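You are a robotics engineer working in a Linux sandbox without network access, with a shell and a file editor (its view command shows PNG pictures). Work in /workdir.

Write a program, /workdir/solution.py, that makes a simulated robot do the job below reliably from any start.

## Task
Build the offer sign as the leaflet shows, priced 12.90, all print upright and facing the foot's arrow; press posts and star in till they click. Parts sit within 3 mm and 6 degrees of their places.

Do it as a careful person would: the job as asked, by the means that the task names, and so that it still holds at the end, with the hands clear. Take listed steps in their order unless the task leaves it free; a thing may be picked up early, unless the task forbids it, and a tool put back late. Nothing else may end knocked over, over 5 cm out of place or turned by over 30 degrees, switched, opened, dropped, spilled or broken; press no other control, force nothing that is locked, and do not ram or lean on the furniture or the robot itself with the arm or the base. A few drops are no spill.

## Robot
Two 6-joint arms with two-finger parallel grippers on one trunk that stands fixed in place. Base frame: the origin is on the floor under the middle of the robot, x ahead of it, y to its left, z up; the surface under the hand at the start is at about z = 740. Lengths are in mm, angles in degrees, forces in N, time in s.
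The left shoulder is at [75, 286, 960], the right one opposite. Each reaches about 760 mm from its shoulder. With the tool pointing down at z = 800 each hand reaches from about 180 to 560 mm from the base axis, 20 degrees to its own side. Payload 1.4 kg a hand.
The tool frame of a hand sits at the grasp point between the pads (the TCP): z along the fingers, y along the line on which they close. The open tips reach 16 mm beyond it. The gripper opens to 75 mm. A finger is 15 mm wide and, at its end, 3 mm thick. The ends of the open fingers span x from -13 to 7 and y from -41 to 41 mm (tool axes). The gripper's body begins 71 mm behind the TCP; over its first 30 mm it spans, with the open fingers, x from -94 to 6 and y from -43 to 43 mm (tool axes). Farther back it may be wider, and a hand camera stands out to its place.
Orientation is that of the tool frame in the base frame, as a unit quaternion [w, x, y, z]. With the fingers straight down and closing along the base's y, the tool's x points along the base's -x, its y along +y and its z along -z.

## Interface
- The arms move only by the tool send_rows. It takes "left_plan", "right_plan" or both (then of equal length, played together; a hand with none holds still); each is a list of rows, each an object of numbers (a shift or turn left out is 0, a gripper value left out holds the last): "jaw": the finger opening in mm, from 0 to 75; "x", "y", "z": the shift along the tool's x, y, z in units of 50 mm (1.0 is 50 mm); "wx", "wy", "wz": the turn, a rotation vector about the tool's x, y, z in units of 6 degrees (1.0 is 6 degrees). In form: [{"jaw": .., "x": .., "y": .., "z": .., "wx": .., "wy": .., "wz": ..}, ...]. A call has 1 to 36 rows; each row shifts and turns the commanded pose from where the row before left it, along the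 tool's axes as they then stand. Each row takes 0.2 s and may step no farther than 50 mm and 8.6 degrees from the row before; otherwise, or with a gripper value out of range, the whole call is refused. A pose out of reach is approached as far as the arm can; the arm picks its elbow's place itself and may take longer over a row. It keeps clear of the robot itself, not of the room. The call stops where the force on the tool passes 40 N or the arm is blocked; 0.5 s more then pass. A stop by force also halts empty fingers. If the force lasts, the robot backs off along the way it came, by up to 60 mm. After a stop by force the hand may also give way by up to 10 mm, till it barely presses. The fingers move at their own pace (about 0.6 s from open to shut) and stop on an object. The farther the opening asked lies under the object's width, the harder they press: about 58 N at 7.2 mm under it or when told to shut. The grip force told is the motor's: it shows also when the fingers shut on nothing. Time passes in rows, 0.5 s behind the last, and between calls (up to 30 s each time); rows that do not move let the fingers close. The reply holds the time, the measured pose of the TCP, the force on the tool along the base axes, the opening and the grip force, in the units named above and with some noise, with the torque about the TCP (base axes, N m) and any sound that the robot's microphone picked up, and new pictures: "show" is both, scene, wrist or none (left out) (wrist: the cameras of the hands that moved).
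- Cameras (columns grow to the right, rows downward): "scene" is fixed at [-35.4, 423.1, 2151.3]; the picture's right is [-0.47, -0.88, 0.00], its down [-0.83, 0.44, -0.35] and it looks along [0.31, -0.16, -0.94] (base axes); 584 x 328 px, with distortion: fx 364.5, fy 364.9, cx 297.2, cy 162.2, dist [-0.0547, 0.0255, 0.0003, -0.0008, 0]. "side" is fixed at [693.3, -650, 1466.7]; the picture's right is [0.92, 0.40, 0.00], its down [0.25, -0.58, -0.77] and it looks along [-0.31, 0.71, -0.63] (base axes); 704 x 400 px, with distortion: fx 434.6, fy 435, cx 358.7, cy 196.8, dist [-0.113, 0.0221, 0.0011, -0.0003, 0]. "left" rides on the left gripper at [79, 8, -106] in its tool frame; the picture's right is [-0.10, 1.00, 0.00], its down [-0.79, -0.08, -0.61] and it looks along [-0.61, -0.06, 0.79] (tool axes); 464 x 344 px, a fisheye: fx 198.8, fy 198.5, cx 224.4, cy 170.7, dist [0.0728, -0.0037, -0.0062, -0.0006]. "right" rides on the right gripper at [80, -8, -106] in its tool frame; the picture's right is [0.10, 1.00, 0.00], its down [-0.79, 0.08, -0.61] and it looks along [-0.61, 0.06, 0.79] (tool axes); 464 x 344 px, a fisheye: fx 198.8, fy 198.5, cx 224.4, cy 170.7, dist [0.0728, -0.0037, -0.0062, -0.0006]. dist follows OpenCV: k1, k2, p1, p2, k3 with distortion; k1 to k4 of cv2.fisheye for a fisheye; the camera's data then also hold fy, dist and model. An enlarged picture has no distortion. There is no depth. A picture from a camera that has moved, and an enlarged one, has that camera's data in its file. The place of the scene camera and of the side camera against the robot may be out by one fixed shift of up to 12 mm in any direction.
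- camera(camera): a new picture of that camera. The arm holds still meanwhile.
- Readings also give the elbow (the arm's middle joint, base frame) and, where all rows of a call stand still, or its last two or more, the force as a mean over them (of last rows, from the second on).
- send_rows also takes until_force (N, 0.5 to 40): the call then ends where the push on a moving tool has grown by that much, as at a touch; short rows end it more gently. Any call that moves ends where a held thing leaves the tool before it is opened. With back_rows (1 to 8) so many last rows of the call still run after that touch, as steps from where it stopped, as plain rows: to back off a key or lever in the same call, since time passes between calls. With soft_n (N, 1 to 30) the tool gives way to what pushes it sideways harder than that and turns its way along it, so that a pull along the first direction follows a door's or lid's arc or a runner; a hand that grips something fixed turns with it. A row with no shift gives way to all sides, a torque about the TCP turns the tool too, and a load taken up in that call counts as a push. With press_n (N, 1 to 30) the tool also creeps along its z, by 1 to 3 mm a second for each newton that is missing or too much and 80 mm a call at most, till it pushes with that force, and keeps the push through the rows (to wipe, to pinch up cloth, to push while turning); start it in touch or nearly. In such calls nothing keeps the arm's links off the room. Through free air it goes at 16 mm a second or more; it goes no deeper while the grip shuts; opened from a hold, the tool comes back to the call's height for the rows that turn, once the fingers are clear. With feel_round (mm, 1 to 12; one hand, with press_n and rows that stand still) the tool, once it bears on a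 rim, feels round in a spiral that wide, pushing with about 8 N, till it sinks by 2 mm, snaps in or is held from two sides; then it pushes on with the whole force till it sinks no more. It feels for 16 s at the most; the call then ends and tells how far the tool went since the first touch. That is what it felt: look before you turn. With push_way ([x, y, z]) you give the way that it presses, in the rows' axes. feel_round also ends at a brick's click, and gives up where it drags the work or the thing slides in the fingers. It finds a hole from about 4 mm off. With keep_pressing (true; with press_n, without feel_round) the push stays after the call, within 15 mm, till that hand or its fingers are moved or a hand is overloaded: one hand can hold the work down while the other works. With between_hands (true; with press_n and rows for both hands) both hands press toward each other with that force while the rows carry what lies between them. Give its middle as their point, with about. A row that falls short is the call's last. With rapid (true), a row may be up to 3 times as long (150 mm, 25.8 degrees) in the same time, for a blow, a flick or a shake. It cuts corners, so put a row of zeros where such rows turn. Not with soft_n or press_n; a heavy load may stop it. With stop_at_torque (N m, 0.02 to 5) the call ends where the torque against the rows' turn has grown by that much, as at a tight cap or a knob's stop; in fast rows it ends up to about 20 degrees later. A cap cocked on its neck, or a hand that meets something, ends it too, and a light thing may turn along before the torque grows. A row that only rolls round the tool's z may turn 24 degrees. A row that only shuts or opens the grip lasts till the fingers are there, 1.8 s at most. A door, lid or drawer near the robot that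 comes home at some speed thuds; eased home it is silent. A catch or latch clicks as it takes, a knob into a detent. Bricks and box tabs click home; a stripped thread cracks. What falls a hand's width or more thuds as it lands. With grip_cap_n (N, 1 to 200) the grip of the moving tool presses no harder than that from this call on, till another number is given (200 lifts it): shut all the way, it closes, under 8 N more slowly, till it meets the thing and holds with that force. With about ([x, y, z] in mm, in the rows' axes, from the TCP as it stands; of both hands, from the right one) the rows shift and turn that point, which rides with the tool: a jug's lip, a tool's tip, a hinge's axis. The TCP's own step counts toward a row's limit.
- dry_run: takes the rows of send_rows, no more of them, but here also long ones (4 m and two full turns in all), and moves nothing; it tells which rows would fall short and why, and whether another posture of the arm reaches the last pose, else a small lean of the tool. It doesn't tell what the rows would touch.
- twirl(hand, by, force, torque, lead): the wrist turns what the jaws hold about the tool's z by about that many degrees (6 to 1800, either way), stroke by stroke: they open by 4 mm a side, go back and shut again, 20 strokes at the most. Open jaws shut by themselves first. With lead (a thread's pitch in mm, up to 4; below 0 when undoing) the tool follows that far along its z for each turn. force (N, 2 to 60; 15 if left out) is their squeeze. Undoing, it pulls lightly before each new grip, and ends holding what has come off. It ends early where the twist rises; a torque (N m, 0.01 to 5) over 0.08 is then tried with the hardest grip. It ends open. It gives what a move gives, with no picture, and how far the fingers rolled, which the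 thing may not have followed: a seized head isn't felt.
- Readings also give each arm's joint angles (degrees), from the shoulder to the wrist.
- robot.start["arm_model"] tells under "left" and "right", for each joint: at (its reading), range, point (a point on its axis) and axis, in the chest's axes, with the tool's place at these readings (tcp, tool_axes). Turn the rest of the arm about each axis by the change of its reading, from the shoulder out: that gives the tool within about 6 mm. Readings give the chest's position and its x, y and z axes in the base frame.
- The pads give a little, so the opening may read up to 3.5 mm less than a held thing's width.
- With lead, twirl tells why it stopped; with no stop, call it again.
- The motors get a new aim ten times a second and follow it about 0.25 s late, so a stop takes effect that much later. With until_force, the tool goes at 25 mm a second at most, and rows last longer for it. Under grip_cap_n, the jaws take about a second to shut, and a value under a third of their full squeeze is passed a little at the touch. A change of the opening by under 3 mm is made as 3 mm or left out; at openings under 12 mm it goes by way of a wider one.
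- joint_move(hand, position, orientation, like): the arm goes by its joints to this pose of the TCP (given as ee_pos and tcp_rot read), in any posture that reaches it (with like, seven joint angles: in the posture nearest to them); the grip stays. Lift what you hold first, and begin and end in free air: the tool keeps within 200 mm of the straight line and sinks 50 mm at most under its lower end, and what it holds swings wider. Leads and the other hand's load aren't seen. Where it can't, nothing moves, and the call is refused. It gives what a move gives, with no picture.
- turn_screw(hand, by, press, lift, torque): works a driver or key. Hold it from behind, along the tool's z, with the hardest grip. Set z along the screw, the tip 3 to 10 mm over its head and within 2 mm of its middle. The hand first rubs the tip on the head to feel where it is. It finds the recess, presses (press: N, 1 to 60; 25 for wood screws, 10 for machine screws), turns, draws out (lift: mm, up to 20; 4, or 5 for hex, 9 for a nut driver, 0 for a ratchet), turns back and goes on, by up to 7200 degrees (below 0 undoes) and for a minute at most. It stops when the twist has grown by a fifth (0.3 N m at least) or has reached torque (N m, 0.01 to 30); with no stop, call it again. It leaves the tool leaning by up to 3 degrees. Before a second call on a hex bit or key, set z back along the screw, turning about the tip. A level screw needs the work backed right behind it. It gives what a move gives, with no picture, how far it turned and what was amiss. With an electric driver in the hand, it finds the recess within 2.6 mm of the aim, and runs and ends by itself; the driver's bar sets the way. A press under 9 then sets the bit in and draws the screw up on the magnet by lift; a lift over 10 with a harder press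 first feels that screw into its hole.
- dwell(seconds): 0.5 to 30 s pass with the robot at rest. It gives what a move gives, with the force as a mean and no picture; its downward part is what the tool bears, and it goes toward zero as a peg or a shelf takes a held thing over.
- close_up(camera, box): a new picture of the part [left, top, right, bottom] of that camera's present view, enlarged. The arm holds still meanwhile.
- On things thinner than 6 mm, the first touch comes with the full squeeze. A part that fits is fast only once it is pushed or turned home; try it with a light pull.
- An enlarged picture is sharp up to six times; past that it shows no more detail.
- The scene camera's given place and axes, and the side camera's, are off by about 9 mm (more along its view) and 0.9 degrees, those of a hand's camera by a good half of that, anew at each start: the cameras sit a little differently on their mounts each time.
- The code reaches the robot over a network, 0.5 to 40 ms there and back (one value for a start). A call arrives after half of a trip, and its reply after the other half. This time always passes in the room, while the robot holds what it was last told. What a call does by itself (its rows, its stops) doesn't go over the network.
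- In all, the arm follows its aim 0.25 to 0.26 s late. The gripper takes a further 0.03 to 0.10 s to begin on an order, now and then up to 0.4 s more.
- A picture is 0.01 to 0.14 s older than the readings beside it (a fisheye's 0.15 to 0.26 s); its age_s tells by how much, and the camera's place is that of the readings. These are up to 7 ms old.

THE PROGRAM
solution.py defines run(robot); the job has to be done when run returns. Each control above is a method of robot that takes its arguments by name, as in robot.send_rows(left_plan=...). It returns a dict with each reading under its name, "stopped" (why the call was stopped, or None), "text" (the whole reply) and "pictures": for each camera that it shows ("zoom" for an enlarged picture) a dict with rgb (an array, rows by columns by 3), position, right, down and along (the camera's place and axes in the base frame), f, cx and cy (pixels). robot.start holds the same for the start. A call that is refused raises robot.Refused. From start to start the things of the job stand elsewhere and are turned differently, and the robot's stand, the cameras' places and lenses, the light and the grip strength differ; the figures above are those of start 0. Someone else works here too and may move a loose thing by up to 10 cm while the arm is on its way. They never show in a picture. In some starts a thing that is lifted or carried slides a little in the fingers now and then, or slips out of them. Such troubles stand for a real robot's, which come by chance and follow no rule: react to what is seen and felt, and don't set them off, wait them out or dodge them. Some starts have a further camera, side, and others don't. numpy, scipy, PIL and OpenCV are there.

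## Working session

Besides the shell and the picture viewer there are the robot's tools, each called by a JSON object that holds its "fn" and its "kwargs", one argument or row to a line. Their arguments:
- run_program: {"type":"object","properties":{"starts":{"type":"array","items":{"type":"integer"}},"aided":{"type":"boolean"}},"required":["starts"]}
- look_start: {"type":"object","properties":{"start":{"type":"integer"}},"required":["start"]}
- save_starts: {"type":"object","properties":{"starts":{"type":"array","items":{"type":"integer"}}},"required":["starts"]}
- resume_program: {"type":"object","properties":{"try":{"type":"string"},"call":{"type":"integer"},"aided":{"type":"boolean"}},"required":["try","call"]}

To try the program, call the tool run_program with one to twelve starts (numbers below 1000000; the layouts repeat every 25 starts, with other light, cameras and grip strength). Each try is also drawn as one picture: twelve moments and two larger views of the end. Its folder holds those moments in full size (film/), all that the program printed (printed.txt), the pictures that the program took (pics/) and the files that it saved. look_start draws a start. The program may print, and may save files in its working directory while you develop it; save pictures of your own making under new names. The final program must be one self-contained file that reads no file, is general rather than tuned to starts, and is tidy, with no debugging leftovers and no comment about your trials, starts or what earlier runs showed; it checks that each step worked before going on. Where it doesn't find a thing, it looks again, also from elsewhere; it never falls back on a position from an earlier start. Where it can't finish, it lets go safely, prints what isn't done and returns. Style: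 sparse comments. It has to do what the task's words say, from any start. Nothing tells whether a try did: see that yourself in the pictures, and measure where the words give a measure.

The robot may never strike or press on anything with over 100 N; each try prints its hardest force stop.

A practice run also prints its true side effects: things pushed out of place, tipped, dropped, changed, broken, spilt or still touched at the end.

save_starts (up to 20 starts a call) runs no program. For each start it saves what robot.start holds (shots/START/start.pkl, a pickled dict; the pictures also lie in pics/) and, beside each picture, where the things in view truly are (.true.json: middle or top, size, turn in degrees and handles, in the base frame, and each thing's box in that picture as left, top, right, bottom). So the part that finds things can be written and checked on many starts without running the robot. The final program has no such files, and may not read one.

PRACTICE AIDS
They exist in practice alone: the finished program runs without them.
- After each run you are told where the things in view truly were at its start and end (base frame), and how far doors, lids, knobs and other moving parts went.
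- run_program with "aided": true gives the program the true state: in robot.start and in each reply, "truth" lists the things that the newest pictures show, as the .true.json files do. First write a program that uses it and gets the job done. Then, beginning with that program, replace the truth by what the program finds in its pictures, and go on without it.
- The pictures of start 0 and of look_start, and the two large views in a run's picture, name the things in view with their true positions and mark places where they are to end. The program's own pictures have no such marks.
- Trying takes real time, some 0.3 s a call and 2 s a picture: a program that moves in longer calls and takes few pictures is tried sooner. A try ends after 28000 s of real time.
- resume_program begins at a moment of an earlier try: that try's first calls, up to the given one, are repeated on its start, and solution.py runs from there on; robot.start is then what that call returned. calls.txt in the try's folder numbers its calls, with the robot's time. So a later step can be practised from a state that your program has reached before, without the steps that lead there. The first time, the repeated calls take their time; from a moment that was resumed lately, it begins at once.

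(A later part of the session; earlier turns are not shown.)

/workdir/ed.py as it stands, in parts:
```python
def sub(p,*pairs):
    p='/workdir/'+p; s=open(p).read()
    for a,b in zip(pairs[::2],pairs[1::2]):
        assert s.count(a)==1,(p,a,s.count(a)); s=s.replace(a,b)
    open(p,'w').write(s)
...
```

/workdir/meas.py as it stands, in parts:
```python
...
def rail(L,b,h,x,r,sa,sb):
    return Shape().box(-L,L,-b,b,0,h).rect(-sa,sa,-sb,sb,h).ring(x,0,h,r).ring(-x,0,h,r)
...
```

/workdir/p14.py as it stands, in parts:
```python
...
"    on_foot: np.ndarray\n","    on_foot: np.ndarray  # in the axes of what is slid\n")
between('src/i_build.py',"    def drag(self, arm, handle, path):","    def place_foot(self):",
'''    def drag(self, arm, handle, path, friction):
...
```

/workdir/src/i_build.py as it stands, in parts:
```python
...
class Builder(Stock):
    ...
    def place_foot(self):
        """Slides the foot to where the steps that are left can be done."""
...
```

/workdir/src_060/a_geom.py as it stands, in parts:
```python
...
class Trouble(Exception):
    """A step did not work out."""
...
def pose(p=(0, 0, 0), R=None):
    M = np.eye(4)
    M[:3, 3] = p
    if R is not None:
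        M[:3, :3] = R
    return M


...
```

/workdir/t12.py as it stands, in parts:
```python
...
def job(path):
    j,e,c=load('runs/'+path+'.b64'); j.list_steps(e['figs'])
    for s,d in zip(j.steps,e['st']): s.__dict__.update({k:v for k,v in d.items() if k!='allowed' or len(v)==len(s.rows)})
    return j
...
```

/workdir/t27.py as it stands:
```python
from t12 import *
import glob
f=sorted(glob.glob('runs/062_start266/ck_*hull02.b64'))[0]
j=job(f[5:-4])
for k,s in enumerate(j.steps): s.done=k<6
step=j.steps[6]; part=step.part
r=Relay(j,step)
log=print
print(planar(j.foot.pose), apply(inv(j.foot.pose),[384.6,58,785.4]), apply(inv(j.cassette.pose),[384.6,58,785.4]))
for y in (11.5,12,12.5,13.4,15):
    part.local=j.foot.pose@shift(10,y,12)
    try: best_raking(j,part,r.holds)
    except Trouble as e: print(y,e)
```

{"fn": "run_program", "kwargs": {
  "starts": [313,314,315,316,317,318,319,320,321,322,323,324],
  "aided": true
}}

```text
start 313: the program ran to its end; ended at 138 s after 70 calls; force stops 0; side effects: none; picture: runs/063_start313/film.png
truly, at the start (base frame, mm): sign foot middle [397.0, 151.0, 757.0], turned 97.0 degrees; name slat middle [518.0, 458.0, 769.0], turned -81.0 degrees; header slat middle [573.0, 467.0, 769.0], turned -81.0 degrees; price cassette middle [349.0, 459.0, 778.0], turned -121.0 degrees; figure nine tile middle [465.0, -74.0, 780.0], turned -103.0 degrees; figure one tile middle [435.0, -210.0, 780.0], turned -103.0 degrees; figure zero tile middle [528.0, -87.0, 780.0], turned -103.0 degrees; figure two tile middle [512.0, -156.0, 780.0], turned -103.0 degrees; top rail middle [537.0, 154.0, 749.0], turned -72.0 degrees; sign post middle [688.0, -214.0, 846.0], turned -87.0 degrees; sign post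 middle [684.0, -134.0, 846.0], turned -87.0 degrees; sale star middle [464.0, 449.0, 788.0], turned -81.0 degrees; figure five tile middle [450.0, -142.0, 780.0], turned -103.0 degrees; tile block middle [481.0, -149.0, 751.0], turned -103.0 degrees; figure seven tile middle [497.0, -224.0, 780.0], turned -103.0 degrees; slat block middle [518.0, 458.0, 750.0], turned -81.0 degrees
truly, at the end (base frame, mm): sign foot middle [397.0, 151.0, 757.0], turned 97.0 degrees; name slat middle [518.0, 458.0, 769.0], turned -81.0 degrees; header slat middle [573.0, 467.0, 769.0], turned -81.0 degrees; price cassette middle [349.0, 459.0, 778.0], turned -121.0 degrees; figure nine tile middle [465.0, -74.0, 780.0], turned -103.0 degrees; figure one tile middle [435.0, -210.0, 780.0], turned -103.0 degrees; figure zero tile middle [528.0, -87.0, 780.0], turned -103.0 degrees; figure two tile middle [512.0, -156.0, 780.0], turned -103.0 degrees; top rail middle [537.0, 154.0, 749.0], turned -72.0 degrees; sign post middle [688.0, -214.0, 846.0], turned -87.0 degrees; sign post middle [684.0, -134.0, 846.0], turned -87.0 degrees; sale star middle [464.0, 449.0, 788.0], turned -81.0 degrees
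[66 134s]  2846, in build
    self.persist(self.place_foot)
    ~~~~~~~~~~~~^^^^^^^^^^^^^^^^^
  File "solution.py", line 2817, in persist
    return action(*arguments)
  File "solution.py", line 2306, in place_foot
    loose = [self.rail] * (self.rail.parent is None and self.rail in self.things and self.rail.pose[2, 2] > 0.99)
            ~~~~~~~~~~~~^~~~~~~~~~~~~~~~~~~~~~~~~~~~~~~~~~~~~~~~~~~~~~~~~~~~~~~~~~~~~~~~~~~~~~~~~~~~~~~~~~~~~~~~~
TypeError: can't multiply sequence by non-int of type 'numpy.bool'

Had to stop: can't multiply sequence by non-int of type 'numpy.bool'
Not done: post, post, name slat, price cassette, tile, tile, tile, tile, header slat, top rail, star

start 314: the program ran to its end; ended at 128 s after 67 calls; force stops 0; side effects: none; picture: runs/063_start314/film.png
truly, at the start (base frame, mm): sign foot middle [496.0, 90.0, 757.0], turned 2.0 degrees; name slat middle [437.0, 437.0, 769.0], turned -67.0 degrees; header slat middle [487.0, 458.0, 769.0], turned -67.0 degrees; price cassette middle [254.0, 402.0, 778.0], turned -95.0 degrees; figure nine tile middle [336.0, -175.0, 780.0], turned -93.0 degrees; figure one tile middle [328.0, -315.0, 780.0], turned -93.0 degrees; figure zero tile middle [400.0, -179.0, 780.0], turned -93.0 degrees; figure two tile middle [396.0, -249.0, 780.0], turned -93.0 degrees; top rail middle [284.0, 13.0, 749.0], turned 105.0 degrees; sign post middle [506.0, -305.0, 846.0], turned -82.0 degrees; sign post middle [494.0, -226.0, 846.0], turned -82.0 degrees; sale star middle [387.0, 415.0, 788.0], turned -67.0 degrees; figure five tile middle [332.0, -245.0, 780.0], turned -93.0 degrees; tile block middle [364.0, -247.0, 751.0], turned -93.0 degrees; figure seven tile middle [391.0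, -319.0, 780.0], turned -93.0 degrees; post block middle [500.0, -265.0, 757.0], turned -82.0 degrees
truly, at the end (base frame, mm): sign foot middle [496.0, 90.0, 757.0], turned 2.0 degrees; name slat middle [437.0, 437.0, 769.0], turned -67.0 degrees; header slat middle [487.0, 458.0, 769.0], turned -67.0 degrees; price cassette middle [254.0, 402.0, 778.0], turned -95.0 degrees; figure nine tile middle [336.0, -175.0, 780.0], turned -93.0 degrees; figure one tile middle [328.0, -315.0, 780.0], turned -93.0 degrees; figure zero tile middle [400.0, -179.0, 780.0], turned -93.0 degrees; figure two tile middle [396.0, -249.0, 780.0], turned -93.0 degrees; top rail middle [284.0, 13.0, 749.0], turned 105.0 degrees; sign post middle [506.0, -305.0, 846.0], turned -82.0 degrees; sign post middle [494.0, -226.0, 846.0], turned -82.0 degrees; sale star middle [387.0, 415.0, 788.0], turned -67.0 degrees; end cap middle [299.0, -632.0, 751.0], turned -178.0 degrees
[63 123s]  2846, in build
    self.persist(self.place_foot)
    ~~~~~~~~~~~~^^^^^^^^^^^^^^^^^
  File "solution.py", line 2817, in persist
    return action(*arguments)
  File "solution.py", line 2306, in place_foot
    loose = [self.rail] * (self.rail.parent is None and self.rail in self.things and self.rail.pose[2, 2] > 0.99)
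            ~~~~~~~~~~~~^~~~~~~~~~~~~~~~~~~~~~~~~~~~~~~~~~~~~~~~~~~~~~~~~~~~~~~~~~~~~~~~~~~~~~~~~~~~~~~~~~~~~~~~~
TypeError: can't multiply sequence by non-int of type 'numpy.bool'

Had to stop: can't multiply sequence by non-int of type 'numpy.bool'
Not done: post, post, name slat, price cassette, tile, tile, tile, tile, header slat, top rail, star

start 315: the program ran to its end; ended at 131 s after 68 calls; force stops 0; side effects: none; picture: runs/063_start315/film.png
truly, at the start (base frame, mm): sign foot middle [496.0, -71.0, 757.0], turned 18.0 degrees; name slat middle [526.0, 313.0, 769.0], turned -88.0 degrees; header slat middle [581.0, 314.0, 769.0], turned -88.0 degrees; price cassette middle [347.0, 303.0, 778.0], turned -94.0 degrees; figure nine tile middle [342.0, -280.0, 780.0], turned -74.0 degrees; figure one tile middle [381.0, -415.0, 780.0], turned -74.0 degrees; figure zero tile middle [403.0, -263.0, 780.0], turned -74.0 degrees; figure two tile middle [423.0, -330.0, 780.0], turned -74.0 degrees; top rail middle [500.0, 139.0, 749.0], turned -6.0 degrees; sign post middle [596.0, -441.0, 846.0], turned -89.0 degrees; sign post middle [594.0, -361.0, 846.0], turned -89.0 degrees; sale star middle [471.0, 311.0, 788.0], turned -88.0 degrees; figure five tile middle [361.0, -348.0, 780.0], turned -74.0 degrees; tile block middle [392.0, -339.0, 751.0], turned -74.0 degrees; figure seven tile middle [442.0, -397.0, 780.0], turned -74.0 degrees; slat block middle [526.0, 313.0, 750.0], turned -88.0 degrees
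truly, at the end (base frame, mm): sign foot middle [496.0, -71.0, 757.0], turned 18.0 degrees; name slat middle [526.0, 313.0, 769.0], turned -88.0 degrees; header slat middle [581.0, 314.0, 769.0], turned -88.0 degrees; price cassette middle [347.0, 303.0, 778.0], turned -94.0 degrees; figure nine tile middle [342.0, -280.0, 780.0], turned -74.0 degrees; figure one tile middle [381.0, -415.0, 780.0], turned -74.0 degrees; figure zero tile middle [403.0, -263.0, 780.0], turned -74.0 degrees; figure two tile middle [423.0, -330.0, 780.0], turned -74.0 degrees; top rail middle [500.0, 139.0, 749.0], turned -6.0 degrees; sign post middle [596.0, -441.0, 846.0], turned -89.0 degrees; sign post middle [594.0, -361.0, 846.0], turned -89.0 degrees; sale star middle [471.0, 311.0, 788.0], turned -88.0 degrees
[64 127s]  2846, in build
    self.persist(self.place_foot)
    ~~~~~~~~~~~~^^^^^^^^^^^^^^^^^
  File "solution.py", line 2817, in persist
    return action(*arguments)
  File "solution.py", line 2306, in place_foot
    loose = [self.rail] * (self.rail.parent is None and self.rail in self.things and self.rail.pose[2, 2] > 0.99)
            ~~~~~~~~~~~~^~~~~~~~~~~~~~~~~~~~~~~~~~~~~~~~~~~~~~~~~~~~~~~~~~~~~~~~~~~~~~~~~~~~~~~~~~~~~~~~~~~~~~~~~
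TypeError: can't multiply sequence by non-int of type 'numpy.bool'

Had to stop: can't multiply sequence by non-int of type 'numpy.bool'
Not done: post, post, name slat, price cassette, tile, tile, tile, tile, header slat, top rail, star

start 316: the program ran to its end; ended at 129 s after 68 calls; force stops 0; side effects: none; picture: runs/063_start316/film.png
truly, at the start (base frame, mm): sign foot middle [551.0, 130.0, 757.0], turned 0.0 degrees; name slat middle [606.0, 352.0, 769.0], turned -90.0 degrees; header slat middle [661.0, 351.0, 769.0], turned -90.0 degrees; price cassette middle [472.0, 335.0, 778.0], turned -75.0 degrees; figure nine tile middle [390.0, -143.0, 780.0], turned -90.0 degrees; figure one tile middle [390.0, -283.0, 780.0], turned -90.0 degrees; figure zero tile middle [454.0, -143.0, 780.0], turned -90.0 degrees; figure two tile middle [454.0, -213.0, 780.0], turned -90.0 degrees; top rail middle [358.0, 99.0, 749.0], turned 108.0 degrees; sign post middle [582.0, -397.0, 846.0], turned -127.0 degrees; sign post middle [630.0, -333.0, 846.0], turned -127.0 degrees; sale star middle [551.0, 352.0, 788.0], turned -90.0 degrees; figure seven tile middle [454.0, -283.0, 780.0], turned -90.0 degrees; end cap middle [399.0, -682.0, 751.0], turned -178.0 degrees; figure five tile middle [390.0, -213.0, 780.0], turned -90.0 degrees; end cap middle [459.0, -682.0, 751.0], turned -178.0 degrees
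truly, at the end (base frame, mm): sign foot middle [551.0, 130.0, 757.0], turned 0.0 degrees; name slat middle [606.0, 352.0, 769.0], turned -90.0 degrees; header slat middle [661.0, 351.0, 769.0], turned -90.0 degrees; price cassette middle [472.0, 335.0, 778.0], turned -75.0 degrees; figure nine tile middle [390.0, -143.0, 780.0], turned -90.0 degrees; figure one tile middle [390.0, -283.0, 780.0], turned -90.0 degrees; figure zero tile middle [454.0, -143.0, 780.0], turned -90.0 degrees; figure two tile middle [454.0, -213.0, 780.0], turned -90.0 degrees; top rail middle [358.0, 99.0, 749.0], turned 108.0 degrees; sign post middle [582.0, -397.0, 846.0], turned -127.0 degrees; sign post middle [630.0, -333.0, 846.0], turned -127.0 degrees; sale star middle [551.0, 352.0, 788.0], turned -90.0 degrees
[64 125s]  2846, in build
    self.persist(self.place_foot)
    ~~~~~~~~~~~~^^^^^^^^^^^^^^^^^
  File "solution.py", line 2817, in persist
    return action(*arguments)
  File "solution.py", line 2306, in place_foot
    loose = [self.rail] * (self.rail.parent is None and self.rail in self.things and self.rail.pose[2, 2] > 0.99)
            ~~~~~~~~~~~~^~~~~~~~~~~~~~~~~~~~~~~~~~~~~~~~~~~~~~~~~~~~~~~~~~~~~~~~~~~~~~~~~~~~~~~~~~~~~~~~~~~~~~~~~
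TypeError: can't multiply sequence by non-int of type 'numpy.bool'

Had to stop: can't multiply sequence by non-int of type 'numpy.bool'
Not done: post, post, name slat, price cassette, tile, tile, tile, tile, header slat, top rail, star

start 317: the program ran to its end; ended at 150 s after 72 calls; force stops 0; side effects: none; picture: runs/063_start317/film.png
truly, at the start (base frame, mm): sign foot middle [503.0, 149.0, 757.0], turned 170.0 degrees; name slat middle [498.0, 397.0, 769.0], turned -80.0 degrees; header slat middle [553.0, 407.0, 769.0], turned -80.0 degrees; price cassette middle [283.0, 411.0, 778.0], turned -86.0 degrees; figure nine tile middle [301.0, -155.0, 780.0], turned -74.0 degrees; figure one tile middle [340.0, -290.0, 780.0], turned -74.0 degrees; figure zero tile middle [362.0, -137.0, 780.0], turned -74.0 degrees; figure two tile middle [382.0, -204.0, 780.0], turned -74.0 degrees; top rail middle [580.0, -40.0, 749.0], turned -169.0 degrees; sign post middle [578.0, -341.0, 846.0], turned -77.0 degrees; sign post middle [560.0, -264.0, 846.0], turned -77.0 degrees; sale star middle [444.0, 388.0, 788.0], turned -80.0 degrees; figure five tile middle [320.0, -223.0, 780.0], turned -74.0 degrees; tile block middle [351.0, -213.0, 751.0], turned -74.0 degrees; figure seven tile middle [402.0, -272.0, 780.0], turned -74.0 degrees; slat block middle [498.0, 397.0, 750.0], turned -80.0 degrees
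truly, at the end (base frame, mm): sign foot middle [503.0, 149.0, 757.0], turned 170.0 degrees; name slat middle [498.0, 397.0, 769.0], turned -80.0 degrees; header slat middle [553.0, 407.0, 769.0], turned -80.0 degrees; price cassette middle [283.0, 411.0, 778.0], turned -86.0 degrees; figure nine tile middle [301.0, -155.0, 780.0], turned -74.0 degrees; figure one tile middle [340.0, -290.0, 780.0], turned -74.0 degrees; figure zero tile middle [362.0, -137.0, 780.0], turned -74.0 degrees; figure two tile middle [382.0, -204.0, 780.0], turned -74.0 degrees; top rail middle [580.0, -40.0, 749.0], turned -169.0 degrees; sign post middle [578.0, -341.0, 846.0], turned -77.0 degrees; sign post middle [560.0, -264.0, 846.0], turned -77.0 degrees; sale star middle [444.0, 388.0, 788.0], turned -80.0 degrees
[68 145s]  2846, in build
    self.persist(self.place_foot)
    ~~~~~~~~~~~~^^^^^^^^^^^^^^^^^
  File "solution.py", line 2817, in persist
    return action(*arguments)
  File "solution.py", line 2306, in place_foot
    loose = [self.rail] * (self.rail.parent is None and self.rail in self.things and self.rail.pose[2, 2] > 0.99)
            ~~~~~~~~~~~~^~~~~~~~~~~~~~~~~~~~~~~~~~~~~~~~~~~~~~~~~~~~~~~~~~~~~~~~~~~~~~~~~~~~~~~~~~~~~~~~~~~~~~~~~
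TypeError: can't multiply sequence by non-int of type 'numpy.bool'

Had to stop: can't multiply sequence by non-int of type 'numpy.bool'
Not done: post, post, name slat, price cassette, tile, tile, tile, tile, header slat, top rail, star

start 318: the program ran to its end; ended at 132 s after 69 calls; force stops 0; side effects: none; picture: runs/063_start318/film.png
truly, at the start (base frame, mm): sign foot middle [442.0, 45.0, 757.0], turned 41.0 degrees; name slat middle [491.0, 377.0, 769.0], turned -91.0 degrees; header slat middle [546.0, 376.0, 769.0], turned -91.0 degrees; price cassette middle [361.0, 287.0, 778.0], turned -104.0 degrees; figure nine tile middle [440.0, -181.0, 780.0], turned -87.0 degrees; figure one tile middle [446.0, -321.0, 780.0], turned -87.0 degrees; figure zero tile middle [504.0, -178.0, 780.0], turned -87.0 degrees; figure two tile middle [507.0, -248.0, 780.0], turned -87.0 degrees; top rail middle [637.0, 210.0, 749.0], turned -91.0 degrees; sign post middle [727.0, -282.0, 846.0], turned -53.0 degrees; sign post middle [678.0, -219.0, 846.0], turned -53.0 degrees; sale star middle [436.0, 378.0, 788.0], turned -91.0 degrees; end cap middle [399.0, -632.0, 751.0], turned -178.0 degrees; end cap middle [459.0, -632.0, 751.0], turned -178.0 degrees; figure five tile middle [443.0, -251.0, 780.0], turned -87.0 degrees; figure seven tile middle [510.0, -318.0, 780.0], turned -87.0 degrees
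truly, at the end (base frame, mm): sign foot middle [442.0, 45.0, 757.0], turned 41.0 degrees; name slat middle [491.0, 377.0, 769.0], turned -91.0 degrees; header slat middle [546.0, 376.0, 769.0], turned -91.0 degrees; price cassette middle [361.0, 287.0, 778.0], turned -104.0 degrees; figure nine tile middle [440.0, -181.0, 780.0], turned -87.0 degrees; figure one tile middle [446.0, -321.0, 780.0], turned -87.0 degrees; figure zero tile middle [504.0, -178.0, 780.0], turned -87.0 degrees; figure two tile middle [507.0, -248.0, 780.0], turned -87.0 degrees; top rail middle [637.0, 210.0, 749.0], turned -91.0 degrees; sign post middle [727.0, -282.0, 846.0], turned -53.0 degrees; sign post middle [678.0, -219.0, 846.0], turned -53.0 degrees; sale star middle [436.0, 378.0, 788.0], turned -91.0 degrees
[65 127s]  2846, in build
    self.persist(self.place_foot)
    ~~~~~~~~~~~~^^^^^^^^^^^^^^^^^
  File "solution.py", line 2817, in persist
    return action(*arguments)
  File "solution.py", line 2306, in place_foot
    loose = [self.rail] * (self.rail.parent is None and self.rail in self.things and self.rail.pose[2, 2] > 0.99)
            ~~~~~~~~~~~~^~~~~~~~~~~~~~~~~~~~~~~~~~~~~~~~~~~~~~~~~~~~~~~~~~~~~~~~~~~~~~~~~~~~~~~~~~~~~~~~~~~~~~~~~
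TypeError: can't multiply sequence by non-int of type 'numpy.bool'

Had to stop: can't multiply sequence by non-int of type 'numpy.bool'
Not done: post, post, name slat, price cassette, tile, tile, tile, tile, header slat, top rail, star

start 319: the program ran to its end; ended at 129 s after 67 calls; force stops 0; side effects: none; picture: runs/063_start319/film.png
truly, at the start (base frame, mm): sign foot middle [683.0, 18.0, 757.0], turned 1.0 degrees; name slat middle [494.0, 349.0, 769.0], turned -94.0 degrees; header slat middle [549.0, 345.0, 769.0], turned -94.0 degrees; price cassette middle [349.0, 419.0, 778.0], turned -93.0 degrees; figure nine tile middle [433.0, -135.0, 780.0], turned -119.0 degrees; figure one tile middle [365.0, -258.0, 780.0], turned -119.0 degrees; figure zero tile middle [489.0, -166.0, 780.0], turned -119.0 degrees; figure two tile middle [455.0, -227.0, 780.0], turned -119.0 degrees; top rail middle [447.0, 84.0, 749.0], turned -118.0 degrees; sign post middle [669.0, -328.0, 846.0], turned -102.0 degrees; sign post middle [685.0, -250.0, 846.0], turned -102.0 degrees; sale star middle [439.0, 353.0, 788.0], turned -94.0 degrees; figure seven tile middle [422.0, -288.0, 780.0], turned -119.0 degrees; end cap middle [399.0, -632.0, 751.0], turned -178.0 degrees; end cap middle [459.0, -632.0, 751.0], turned -178.0 degrees; figure five tile middle [399.0, -196.0, 780.0], turned -119.0 degrees
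truly, at the end (base frame, mm): sign foot middle [683.0, 18.0, 757.0], turned 1.0 degrees; name slat middle [494.0, 349.0, 769.0], turned -94.0 degrees; header slat middle [549.0, 345.0, 769.0], turned -94.0 degrees; price cassette middle [349.0, 419.0, 778.0], turned -93.0 degrees; figure nine tile middle [433.0, -135.0, 780.0], turned -119.0 degrees; figure one tile middle [365.0, -258.0, 780.0], turned -119.0 degrees; figure zero tile middle [489.0, -166.0, 780.0], turned -119.0 degrees; figure two tile middle [455.0, -227.0, 780.0], turned -119.0 degrees; top rail middle [447.0, 84.0, 749.0], turned -118.0 degrees; sign post middle [669.0, -328.0, 846.0], turned -102.0 degrees; sign post middle [685.0, -250.0, 846.0], turned -102.0 degrees; sale star middle [439.0, 353.0, 788.0], turned -94.0 degrees
[63 124s]  2846, in build
    self.persist(self.place_foot)
    ~~~~~~~~~~~~^^^^^^^^^^^^^^^^^
  File "solution.py", line 2817, in persist
    return action(*arguments)
  File "solution.py", line 2306, in place_foot
    loose = [self.rail] * (self.rail.parent is None and self.rail in self.things and self.rail.pose[2, 2] > 0.99)
            ~~~~~~~~~~~~^~~~~~~~~~~~~~~~~~~~~~~~~~~~~~~~~~~~~~~~~~~~~~~~~~~~~~~~~~~~~~~~~~~~~~~~~~~~~~~~~~~~~~~~~
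TypeError: can't multiply sequence by non-int of type 'numpy.bool'

Had to stop: can't multiply sequence by non-int of type 'numpy.bool'
Not done: post, post, name slat, price cassette, tile, tile, tile, tile, header slat, top rail, star

start 320: the program ran to its end; ended at 144 s after 75 calls; force stops 0; side effects: none; picture: runs/063_start320/film.png
truly, at the start (base frame, mm): sign foot middle [624.0, -78.0, 757.0], turned 177.0 degrees; name slat middle [385.0, 441.0, 769.0], turned -88.0 degrees; header slat middle [440.0, 443.0, 769.0], turned -88.0 degrees; price cassette middle [236.0, 340.0, 778.0], turned -90.0 degrees; figure nine tile middle [293.0, -116.0, 780.0], turned -101.0 degrees; figure one tile middle [267.0, -253.0, 780.0], turned -101.0 degrees; figure zero tile middle [356.0, -128.0, 780.0], turned -101.0 degrees; figure two tile middle [343.0, -197.0, 780.0], turned -101.0 degrees; top rail middle [409.0, 117.0, 749.0], turned 117.0 degrees; sign post middle [581.0, -297.0, 846.0], turned -82.0 degrees; sign post middle [570.0, -218.0, 846.0], turned -82.0 degrees; sale star middle [330.0, 439.0, 788.0], turned -88.0 degrees; figure five tile middle [280.0, -184.0, 780.0], turned -101.0 degrees; figure seven tile middle [329.0, -265.0, 780.0], turned -101.0 degrees; tile block middle [311.0, -191.0, 751.0], turned -101.0 degrees; slat block middle [385.0, 441.0, 750.0], turned -88.0 degrees
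truly, at the end (base frame, mm): sign foot middle [624.0, -78.0, 757.0], turned 177.0 degrees; name slat middle [385.0, 441.0, 769.0], turned -88.0 degrees; header slat middle [440.0, 443.0, 769.0], turned -88.0 degrees; price cassette middle [236.0, 340.0, 778.0], turned -90.0 degrees; figure nine tile middle [293.0, -116.0, 780.0], turned -101.0 degrees; figure one tile middle [267.0, -253.0, 780.0], turned -101.0 degrees; figure zero tile middle [356.0, -128.0, 780.0], turned -101.0 degrees; figure two tile middle [343.0, -197.0, 780.0], turned -101.0 degrees; top rail middle [409.0, 117.0, 749.0], turned 117.0 degrees; sign post middle [581.0, -297.0, 846.0], turned -82.0 degrees; sign post middle [570.0, -218.0, 846.0], turned -82.0 degrees; sale star middle [330.0, 439.0, 788.0], turned -88.0 degrees
[71 140s]  2846, in build
    self.persist(self.place_foot)
    ~~~~~~~~~~~~^^^^^^^^^^^^^^^^^
  File "solution.py", line 2817, in persist
    return action(*arguments)
  File "solution.py", line 2306, in place_foot
    loose = [self.rail] * (self.rail.parent is None and self.rail in self.things and self.rail.pose[2, 2] > 0.99)
            ~~~~~~~~~~~~^~~~~~~~~~~~~~~~~~~~~~~~~~~~~~~~~~~~~~~~~~~~~~~~~~~~~~~~~~~~~~~~~~~~~~~~~~~~~~~~~~~~~~~~~
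TypeError: can't multiply sequence by non-int of type 'numpy.bool'

Had to stop: can't multiply sequence by non-int of type 'numpy.bool'
Not done: post, post, name slat, price cassette, tile, tile, tile, tile, header slat, top rail, star

start 321: the program ran to its end; ended at 141 s after 72 calls; force stops 0; side effects: none; picture: runs/063_start321/film.png
truly, at the start (base frame, mm): sign foot middle [646.0, -44.0, 757.0], turned 177.0 degrees; name slat middle [494.0, 377.0, 769.0], turned -115.0 degrees; header slat middle [544.0, 353.0, 769.0], turned -115.0 degrees; price cassette middle [326.0, 404.0, 778.0], turned -86.0 degrees; figure nine tile middle [424.0, -149.0, 780.0], turned -100.0 degrees; figure one tile middle [401.0, -287.0, 780.0], turned -100.0 degrees; figure zero tile middle [487.0, -160.0, 780.0], turned -100.0 degrees; figure two tile middle [476.0, -229.0, 780.0], turned -100.0 degrees; top rail middle [303.0, -66.0, 749.0], turned -86.0 degrees; sign post middle [632.0, -292.0, 846.0], turned -127.0 degrees; sign post middle [680.0, -228.0, 846.0], turned -127.0 degrees; sale star middle [444.0, 400.0, 788.0], turned -115.0 degrees; end cap middle [349.0, -632.0, 751.0], turned -178.0 degrees; end cap middle [409.0, -632.0, 751.0], turned -178.0 degrees; slat block middle [494.0, 377.0, 750.0], turned -115.0 degrees; figure seven tile middle [464.0, -298.0, 780.0], turned -100.0 degrees
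truly, at the end (base frame, mm): sign foot middle [646.0, -44.0, 757.0], turned 177.0 degrees; name slat middle [494.0, 377.0, 769.0], turned -115.0 degrees; header slat middle [544.0, 353.0, 769.0], turned -115.0 degrees; price cassette middle [326.0, 404.0, 778.0], turned -86.0 degrees; figure nine tile middle [424.0, -149.0, 780.0], turned -100.0 degrees; figure one tile middle [401.0, -287.0, 780.0], turned -100.0 degrees; figure zero tile middle [487.0, -160.0, 780.0], turned -100.0 degrees; figure two tile middle [476.0, -229.0, 780.0], turned -100.0 degrees; top rail middle [303.0, -66.0, 749.0], turned -86.0 degrees; sign post middle [632.0, -292.0, 846.0], turned -127.0 degrees; sign post middle [680.0, -228.0, 846.0], turned -127.0 degrees; sale star middle [444.0, 400.0, 788.0], turned -115.0 degrees
[68 136s]  2846, in build
    self.persist(self.place_foot)
    ~~~~~~~~~~~~^^^^^^^^^^^^^^^^^
  File "solution.py", line 2817, in persist
    return action(*arguments)
  File "solution.py", line 2306, in place_foot
    loose = [self.rail] * (self.rail.parent is None and self.rail in self.things and self.rail.pose[2, 2] > 0.99)
            ~~~~~~~~~~~~^~~~~~~~~~~~~~~~~~~~~~~~~~~~~~~~~~~~~~~~~~~~~~~~~~~~~~~~~~~~~~~~~~~~~~~~~~~~~~~~~~~~~~~~~
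TypeError: can't multiply sequence by non-int of type 'numpy.bool'

Had to stop: can't multiply sequence by non-int of type 'numpy.bool'
Not done: post, post, name slat, price cassette, tile, tile, tile, tile, header slat, top rail, star

start 322: the program ran to its end; ended at 128 s after 67 calls; force stops 0; side effects: none; picture: runs/063_start322/film.png
truly, at the start (base frame, mm): sign foot middle [501.0, 8.0, 757.0], turned -55.0 degrees; name slat middle [468.0, 366.0, 769.0], turned -90.0 degrees; header slat middle [523.0, 366.0, 769.0], turned -90.0 degrees; price cassette middle [328.0, 352.0, 778.0], turned -92.0 degrees; figure nine tile middle [352.0, -203.0, 780.0], turned -73.0 degrees; figure one tile middle [394.0, -337.0, 780.0], turned -73.0 degrees; figure zero tile middle [413.0, -184.0, 780.0], turned -73.0 degrees; figure two tile middle [434.0, -251.0, 780.0], turned -73.0 degrees; top rail middle [336.0, 92.0, 749.0], turned -101.0 degrees; sign post middle [635.0, -358.0, 846.0], turned -74.0 degrees; sign post middle [613.0, -281.0, 846.0], turned -74.0 degrees; sale star middle [413.0, 366.0, 788.0], turned -90.0 degrees; figure five tile middle [373.0, -270.0, 780.0], turned -73.0 degrees; tile block middle [404.0, -261.0, 751.0], turned -73.0 degrees; figure seven tile middle [455.0, -318.0, 780.0], turned -73.0 degrees; slat block middle [468.0, 366.0, 750.0], turned -90.0 degrees
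truly, at the end (base frame, mm): sign foot middle [501.0, 8.0, 757.0], turned -55.0 degrees; name slat middle [468.0, 366.0, 769.0], turned -90.0 degrees; header slat middle [523.0, 366.0, 769.0], turned -90.0 degrees; price cassette middle [328.0, 352.0, 778.0], turned -92.0 degrees; figure nine tile middle [352.0, -203.0, 780.0], turned -73.0 degrees; figure one tile middle [394.0, -337.0, 780.0], turned -73.0 degrees; figure zero tile middle [413.0, -184.0, 780.0], turned -73.0 degrees; figure two tile middle [434.0, -251.0, 780.0], turned -73.0 degrees; top rail middle [336.0, 92.0, 749.0], turned -101.0 degrees; sign post middle [635.0, -358.0, 846.0], turned -74.0 degrees; sign post middle [613.0, -281.0, 846.0], turned -74.0 degrees; sale star middle [413.0, 366.0, 788.0], turned -90.0 degrees
[63 124s]  2846, in build
    self.persist(self.place_foot)
    ~~~~~~~~~~~~^^^^^^^^^^^^^^^^^
  File "solution.py", line 2817, in persist
    return action(*arguments)
  File "solution.py", line 2306, in place_foot
    loose = [self.rail] * (self.rail.parent is None and self.rail in self.things and self.rail.pose[2, 2] > 0.99)
            ~~~~~~~~~~~~^~~~~~~~~~~~~~~~~~~~~~~~~~~~~~~~~~~~~~~~~~~~~~~~~~~~~~~~~~~~~~~~~~~~~~~~~~~~~~~~~~~~~~~~~
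TypeError: can't multiply sequence by non-int of type 'numpy.bool'

Had to stop: can't multiply sequence by non-int of type 'numpy.bool'
Not done: post, post, name slat, price cassette, tile, tile, tile, tile, header slat, top rail, star

start 323: the program ran to its end; ended at 213 s after 119 calls; force stops 0; side effects: none; picture: runs/063_start323/film.png
truly, at the start (base frame, mm): sign foot middle [516.0, -21.0, 757.0], turned 107.0 degrees; name slat middle [481.0, 364.0, 769.0], turned -104.0 degrees; header slat middle [535.0, 350.0, 769.0], turned -104.0 degrees; price cassette middle [285.0, 273.0, 778.0], turned -100.0 degrees; figure nine tile middle [250.0, -163.0, 780.0], turned -85.0 degrees; figure one tile middle [262.0, -302.0, 780.0], turned -85.0 degrees; figure zero tile middle [313.0, -157.0, 780.0], turned -85.0 degrees; figure two tile middle [320.0, -227.0, 780.0], turned -85.0 degrees; top rail middle [326.0, -2.0, 749.0], turned 49.0 degrees; sign post middle [543.0, -341.0, 846.0], turned -125.0 degrees; sign post middle [588.0, -275.0, 846.0], turned -125.0 degrees; sale star middle [428.0, 377.0, 788.0], turned -104.0 degrees; figure five tile middle [256.0, -232.0, 780.0], turned -85.0 degrees; figure seven tile middle [326.0, -296.0, 780.0], turned -85.0 degrees; tile block middle [288.0, -229.0, 751.0], turned -85.0 degrees; post block middle [565.0, -308.0, 757.0], turned -125.0 degrees
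truly, at the end (base frame, mm): sign foot middle [516.0, -21.0, 757.0], turned 107.0 degrees; name slat middle [481.0, 364.0, 769.0], turned -104.0 degrees; header slat middle [535.0, 350.0, 769.0], turned -104.0 degrees; price cassette middle [285.0, 273.0, 778.0], turned -100.0 degrees; figure nine tile middle [250.0, -163.0, 780.0], turned -85.0 degrees; figure one tile middle [262.0, -302.0, 780.0], turned -85.0 degrees; figure zero tile middle [313.0, -157.0, 780.0], turned -85.0 degrees; figure two tile middle [320.0, -227.0, 780.0], turned -85.0 degrees; top rail middle [326.0, -2.0, 749.0], turned 49.0 degrees; sign post middle [543.0, -341.0, 846.0], turned -125.0 degrees; sign post middle [588.0, -275.0, 846.0], turned -125.0 degrees; sale star middle [428.0, 377.0, 788.0], turned -104.0 degrees; figure five tile middle [256.0, -232.0, 780.0], turned -85.0 degrees; figure seven tile middle [326.0, -296.0, 780.0], turned -85.0 degrees; end cap middle [299.0, -632.0, 751.0], turned -178.0 degrees
[115 208s]  2846, in build
    self.persist(self.place_foot)
    ~~~~~~~~~~~~^^^^^^^^^^^^^^^^^
  File "solution.py", line 2817, in persist
    return action(*arguments)
  File "solution.py", line 2306, in place_foot
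    loose = [self.rail] * (self.rail.parent is None and self.rail in self.things and self.rail.pose[2, 2] > 0.99)
            ~~~~~~~~~~~~^~~~~~~~~~~~~~~~~~~~~~~~~~~~~~~~~~~~~~~~~~~~~~~~~~~~~~~~~~~~~~~~~~~~~~~~~~~~~~~~~~~~~~~~~
TypeError: can't multiply sequence by non-int of type 'numpy.bool'

Had to stop: can't multiply sequence by non-int of type 'numpy.bool'
Not done: post, post, name slat, price cassette, tile, tile, tile, tile, header slat, top rail, star

start 324: the program ran to its end; ended at 150 s after 77 calls; force stops 0; side effects: none; picture: runs/063_start324/film.png
truly, at the start (base frame, mm): sign foot middle [599.0, -90.0, 757.0], turned 74.0 degrees; name slat middle [481.0, 240.0, 769.0], turned -60.0 degrees; header slat middle [529.0, 267.0, 769.0], turned -60.0 degrees; price cassette middle [233.0, 302.0, 778.0], turned -87.0 degrees; figure nine tile middle [318.0, -158.0, 780.0], turned -95.0 degrees; figure one tile middle [307.0, -297.0, 780.0], turned -95.0 degrees; figure zero tile middle [382.0, -163.0, 780.0], turned -95.0 degrees; figure two tile middle [376.0, -233.0, 780.0], turned -95.0 degrees; top rail middle [241.0, -154.0, 749.0], turned 93.0 degrees; sign post middle [501.0, -384.0, 846.0], turned -114.0 degrees; sign post middle [534.0, -311.0, 846.0], turned -114.0 degrees; sale star middle [433.0, 213.0, 788.0], turned -60.0 degrees; figure five tile middle [312.0, -228.0, 780.0], turned -95.0 degrees; figure seven tile middle [370.0, -303.0, 780.0], turned -95.0 degrees; tile block middle [344.0, -230.0, 751.0], turned -95.0 degrees; post block middle [518.0, -347.0, 757.0], turned -114.0 degrees
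truly, at the end (base frame, mm): sign foot middle [599.0, -90.0, 757.0], turned 74.0 degrees; name slat middle [481.0, 240.0, 769.0], turned -60.0 degrees; header slat middle [529.0, 267.0, 769.0], turned -60.0 degrees; price cassette middle [233.0, 302.0, 778.0], turned -87.0 degrees; figure nine tile middle [318.0, -158.0, 780.0], turned -95.0 degrees; figure one tile middle [307.0, -297.0, 780.0], turned -95.0 degrees; figure zero tile middle [382.0, -163.0, 780.0], turned -95.0 degrees; figure two tile middle [376.0, -233.0, 780.0], turned -95.0 degrees; top rail middle [241.0, -154.0, 749.0], turned 93.0 degrees; sign post middle [501.0, -384.0, 846.0], turned -114.0 degrees; sign post middle [534.0, -311.0, 846.0], turned -114.0 degrees; sale star middle [433.0, 213.0, 788.0], turned -60.0 degrees
[73 146s]  2846, in build
    self.persist(self.place_foot)
    ~~~~~~~~~~~~^^^^^^^^^^^^^^^^^
  File "solution.py", line 2817, in persist
    return action(*arguments)
  File "solution.py", line 2306, in place_foot
    loose = [self.rail] * (self.rail.parent is None and self.rail in self.things and self.rail.pose[2, 2] > 0.99)
            ~~~~~~~~~~~~^~~~~~~~~~~~~~~~~~~~~~~~~~~~~~~~~~~~~~~~~~~~~~~~~~~~~~~~~~~~~~~~~~~~~~~~~~~~~~~~~~~~~~~~~
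TypeError: can't multiply sequence by non-int of type 'numpy.bool'

Had to stop: can't multiply sequence by non-int of type 'numpy.bool'
Not done: post, post, name slat, price cassette, tile, tile, tile, tile, header slat, top rail, star
```

```bash
cd /workdir; python3 - <<'EOF'
from ed import *
sub('src/i_build.py',"loose = [self.rail] * (self.rail.parent is None and self.rail in self.things and self.rail.pose[2, 2] > 0.99)",
"loose = [thing for thing in self.things if thing is self.rail and thing.parent is None and thing.pose[2, 2] > 0.99]")
EOF
cat > t28.py <<'EOF'
from t12 import *
log=print
j=job('061_start266/ck_0116_step0')
j.clear_way=lambda path: print('clear_way',len(path))
j.drag=lambda *a: (_ for _ in ()).throw(Trouble('would drag'))
try: j.place_foot(); print('ok')
except Trouble as e: print(e)
EOF
python3 t28.py; python3 t27.py; cut -c1-200 runs/063_start323/log.txt | head -60
```

```text
foot goal None
clear_way 1
ok
[373.62  67.24 -76.3 ] [11.58  8.48 45.4 ] [ 11.58   7.61 -30.97]
11.5 no hand can get at the tile
12 no hand can get at the tile
12.5 no hand can get at the tile
== rake left 23.01608943043745 [82.1 22.   0. ] [271.66  29.99 -10.48] 70.75 [ 0.26  6.15 31.78]
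== rake left 24.042890554425373 [73.61 42.5   0.  ] [55.97 -9.75 -2.29] 70.75 [ 0.31  6.84 31.78]
[7 14s]   fit#1 search d3.4 foot 76/76 tileb 75/55 tile 63/63 tile 59/59 tile 62/62 tile 63/63 tile 55/55 tile 59/59 postb 77/76 post 56/56 post 55/55 top  82/82 leaf 79/78 slatb 80/80 names 85/85 hea
[8 14s]   fit#4 mount d1.6 fing 84/84 fing 81/81
[11 22s]   fit#5 tour d3.2 leaf 75/75 foot 66/66 slatb 79/79 names 47/47 heads 50/50 star 39/39 postb 67/67 post 53/53 top  76/71 pricc 68/68
[14 27s]   fit#6 tour d2.7 leaf 83/83 foot 70/70 tileb 61/61 tile 44/44 tile 32/32 tile 32/32 tile 31/31 postb 67/67 post 41/41 post 52/52 top  82/81 pricc 53/53
[17 34s]   fit#7 tour d2.6 leaf 65/65 foot 75/75 slatb 70/70 names 44/44 heads 35/35 star 33/33 pricc 58/55
[20 38s]   fit#8 tour d2.2 leaf 68/66 foot 71/69 tileb 78/78 tile 46/46 tile 39/39 tile 55/55 postb 69/69 post 46/46 post 51/51 top  69/69
[23 47s]   fit#9 mount d2.5 fing 65/65 fing 67/67
[26 53s]   fit#10 tour d1.7 leaf 75/75 foot 72/72 slatb 64/64 tileb 77/75 tile 59/59 tile 62/62 tile 64/64 tile 57/57 tile 60/60 tile 68/68 postb 73/73 post 60/60 post 52/52 top  88/88
[29 58s]   fit#11 tour d2.0 leaf 70/69 foot 74/72 slatb 77/77 names 47/47 heads 30/30 tileb 57/57 tile 64/56 tile 63/63 top  87/85 pricc 55/55
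[32 65s]   fit#12 tour d3.4 foot 72/72 tileb 90/90 tile 63/59 tile 67/67 tile 57/57 postb 80/80 post 70/70 post 62/62
[35 69s]   fit#13 tour d1.7 leaf 82/82 foot 79/76 slatb 77/77 names 64/64 heads 35/35 star 32/32 top  91/91 pricc 65/65
[37 78s] walls [882. 706.]
[40 85s]   fit#14 tiles d2.0 tileb 88/88 tile 73/73 tile 62/56 tile 58/57 tile 68/68 tile 53/36 tile 61/59
[40 85s] figures [('0', 0.98), ('2', 0.99), ('7', 0.97)]
[43 89s]   fit#15 tiles d2.0 tileb 86/86 tile 8/8 tile 74/71 tile 69/56 tile 60/45 tile 71/66 tile 56/39
[43 89s] figures [('0', 0.99), ('2', 0.98), ('7', 0.96)]
[46 93s]   fit#16 tiles d1.2 tileb 88/85 tile 74/74 tile 62/56 tile 56/56 tile 71/71 tile 54/38 tile 58/58
[46 93s] figures [('0', 0.98), ('2', 0.98), ('7', 0.96)]
[49 98s]   fit#17 tiles d2.1 tileb 88/88 tile 68/44 tile 74/64 tile 53/47 tile 68/63 tile 64/50 tile 56/56
[49 98s] figures []
[49 98s] TROUBLE the figures of the price were not all found 
[58 108s]   fit#18 stock d2.0 foot 78/76 tileb 73/58 tile 60/60 tile 62/62 tile 59/59 tile 59/59 tile 60/60 tile 57/57 postb 78/78 post 58/58 post 56/56 top  81/81 leaf 68/64 slatb 84/84 names 87/87 h
[61 115s]   fit#21 tiles d1.7 tileb 87/87 tile 59/50 tile 66/49 tile 63/62 tile 51/44 tile 70/60 tile 54/48
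[61 115s] figures [('0', 0.98), ('2', 0.98), ('7', 0.97)]
[64 118s]   fit#22 tiles d1.1 tileb 85/75 tile 63/47 tile 74/73 tile 65/61 tile 55/47 tile 67/67 tile 55/48
[64 118s] figures [('0', 0.98), ('2', 0.98), ('7', 0.96)]
[67 122s]   fit#23 tiles d1.4 tileb 89/89 tile 79/72 tile 65/55 tile 61/61 tile 68/68 tile 54/35 tile 56/52
[67 122s] figures [('9', 0.92), ('5', 0.9), ('0', 0.98), ('2', 0.98), ('7', 0.96)]
[70 126s]   fit#24 tiles d2.2 tileb 88/88 tile 77/66 tile 65/60 tile 53/52 tile 67/42 tile 63/47 tile 60/56
[70 126s] figures []
[70 126s] TROUBLE the figures of the price were not all found 
[79 137s]   fit#25 stock d1.5 foot 78/76 tileb 72/58 tile 60/60 tile 61/61 tile 61/61 tile 59/59 tile 60/60 tile 61/61 postb 77/77 post 59/59 post 56/56 top  81/81 leaf 70/68 slatb 83/83 names 87/87 h
[82 144s]   fit#28 tiles d1.4 tileb 86/86 tile 63/45 tile 65/52 tile 64/54 tile 62/62 tile 67/59 tile 65/60
[82 144s] figures [('0', 0.98), ('2', 0.98), ('7', 0.97)]
[85 148s]   fit#29 tiles d1.9 tileb 79/75 tile 60/57 tile 72/72 tile 66/66 tile 65/62 tile 66/59 tile 60/42
[85 148s] figures [('0', 0.97), ('2', 0.96), ('7', 0.96)]
[88 152s]   fit#30 tiles d1.5 tileb 90/90 tile 79/75 tile 62/57 tile 64/60 tile 67/66 tile 49/34 tile 59/55
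[88 152s] figures [('9', 0.91), ('5', 0.95), ('1', 0.93), ('0', 0.98), ('2', 0.98), ('7', 0.97)]
[93 170s]   fit#31 print d4.7 leaf 67/67 slatb 69/69 names 86/63 heads 84/62 star 60/58
[94 170s]   which way [24.2 10.2 10.2 10.2] [74.   0.  10.9  0. ]
[97 176s]   fit#32 print d2.9 foot 76/76 slatb 62/62 names 57/57 pricc 70/70
[98 176s]   which way [108.8  69.6] [99.1  0. ]
[101 180s]   fit#33 print d2.8 leaf 64/45 names 87/87 heads 89/66
[102 180s]   which way [45.  13.2 19.8 13.2] [91.9  0.  66.6  0. ]
[108 198s]   fit#34 print d1.1 foot 80/80 top  90/90
[109 198s]   which way [60.3 -2.8 11.8  5.1] [99.7  0.   0.   0. ]
[115 208s]   fit#35 stock d1.4 foot 78/75 tileb 73/50 tile 60/60 tile 60/60 tile 62/62 tile 59/59 tile 59/59 tile 58/58 postb 77/77 post 59/59 post 57/57 top  81/81 leaf 69/66 slatb 84/84 names 86/86 
[115 208s]  2846, in build
    self.persist(self.place_foot)
    ~~~~~~~~~~~~^^^^^^^^^^^^^^^^^
  File "solution.py", line 2817, in persist
    return action(*arguments)
  File "solution.py", line 2306, in place_foot
    loose = [self.rail] * (self.rail.parent is None and self.rail in self.things and self.rail.pose[2, 2] > 0.99)
            ~~~~~~~~~~~~^~~~~~~~~~~~~~~~~~~~~~~~~~~~~~~~~~~~~~~~~~~~~~~~~~~~~~~~~~~~~~~~~~~~~~~~~~~~~~~~~~~~~~~~~
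TypeError: can't multiply sequence by non-int of type 'numpy.bool'
```

```bash
cd /workdir; python3 mont.py v/m.png 4 0.55 runs/063_start323/o_01[4-7]_tiles*.jpg runs/063_start323/o_02[1-3]_tiles*.jpg runs/063_start323/o_030_tiles*.jpg; sed -n 92,146p src/d_find.py; grep -n "def face" -A44 src/f_cell.py
```

```text
    """How dark a face is, on a grid from its top left corner; light: what red, green and blue count for."""

    def __init__(self, corner, cell, rows, light=(0.33, 0.33, 0.33)):
        self.corner, self.cell, self.light = corner, cell, np.array(light)
        self.grid = np.array([[int(c) for c in row] for row in rows.split()])

    def match(self, view, M, scene=()):
        """How well a view bears out this print on a part at this pose; 1 at best."""
        (rows, columns), cell, face = self.grid.shape, self.cell, M @ self.corner
        x, z = np.meshgrid(np.arange(-1.5, columns * cell + 2), -np.arange(-1.5, rows * cell + 2))
        P, eye = apply(face, np.dstack([x, 0 * x, z])), view.camera.pose[:3, 3]
        middles = P[2 + cell // 2:-2:cell, 2 + cell // 2:-2:cell].reshape(-1, 3)
        length = np.linalg.norm(middles - eye, axis=1)
        rays = (middles - eye) / length[:, None]
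        seen = (rays @ face[:3, 1] > min(1.3 / cell, 0.3)) & view.inside(view.project(middles)[0]) & (cast(eye, rays, scene)[0] > length - 2)
        dark = -sample(view.tone, view.project(P)[0]) @ self.light
        patches = np.array([dark[i:i + rows * cell, j:j + columns * cell].reshape(rows, cell, columns, cell).mean((1, 3)).ravel()[seen]
                            for i in range(5) for j in range(5)])
        if seen.mean() < 0.5 or np.ptp(patches, axis=1).min() < 8 or not np.ptp(self.grid.ravel()[seen]):
            return 0.0
        return float(np.corrcoef(self.grid.ravel()[seen], patches)[0, 1:].max())


FIGURES = {figure: Print(shift(-14, -2.5, 56), 4, rows) for figure, rows in {
    '0': '0045300 0674740 1820480 2810391 3810391 2810391 1830581 0575841 0145311',
    '1': '0026300 0589500 0419500 0008500 0007500 0007500 0007500 1558752 1344442',
    '2': '0145400 0763770 1410380 0000770 0016820 0177100 1771000 3986662 2444442',
    '5': '0455550 0974440 0940000 0856620 1653571 0000273 1310272 1664661 0144310',
    '7': '0554451 0444581 0000560 0003810 0008500 0039200 0068000 1186000 1143100',
    '9': '0156400 1874850 3910490 3810381 1643561 0143361 0210460 1554630 0244200'}.items()}
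NAME_PRINT = Print(shift(-70, -2.5, 39), 5, """
    0003430344003314324231334000 0003632665347364437573555100 0013633675155044928673676000 0001502664353644434241534100
    1110000000000000000000000011 4334343332144434444424344334 3433423222133222223222222323""")
HEADER_PRINT = Print(shift(-70, -2.5, 36), 5, """
    9977786868787888888899999999 5621140316333888334344844334 2720131212023599441124911232
    2622241114333899441131910332 5532153617233899664454944534 9888687868687999999889999999""")
CASSETTE_STRIPE = Print(shift(-42, -9, 21), 7, '999999999999 999999999999 000000000000', (0.35, 0, -0.35))
RAIL_SLOT = Print(shift(-27, 9, 18) @ turn(x=-90), 3, '000000000000000000 ' * 2 + '000299999999992000 ' * 2 + '000000000000000000 ' * 2)


def read_figure(view, M):
    """How well the likeliest figure matches a tile at this pose, and that figure."""
    return max((glyph.match(view, M), figure) for figure, glyph in FIGURES.items())


# ---------------------------------------------------------------- finding a part that has fallen, however it lies

SIDES = Rotation.create_group('O').as_matrix()


def middle_of(shape):
    corners = np.concatenate(shape.corners)
    return (corners.min(0) + corners.max(0)) / 2


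264:    def face(self, arm, points, ways, busy=None):
265-        """Takes the arm to a viewpoint, if it finds one."""
266-        for q in self.viewpoints(arm, points, ways, busy)[:3]:
267-            if self.route(arm, q):
268-                self.travel(arm, q)
269-                return True
270-        return False
```

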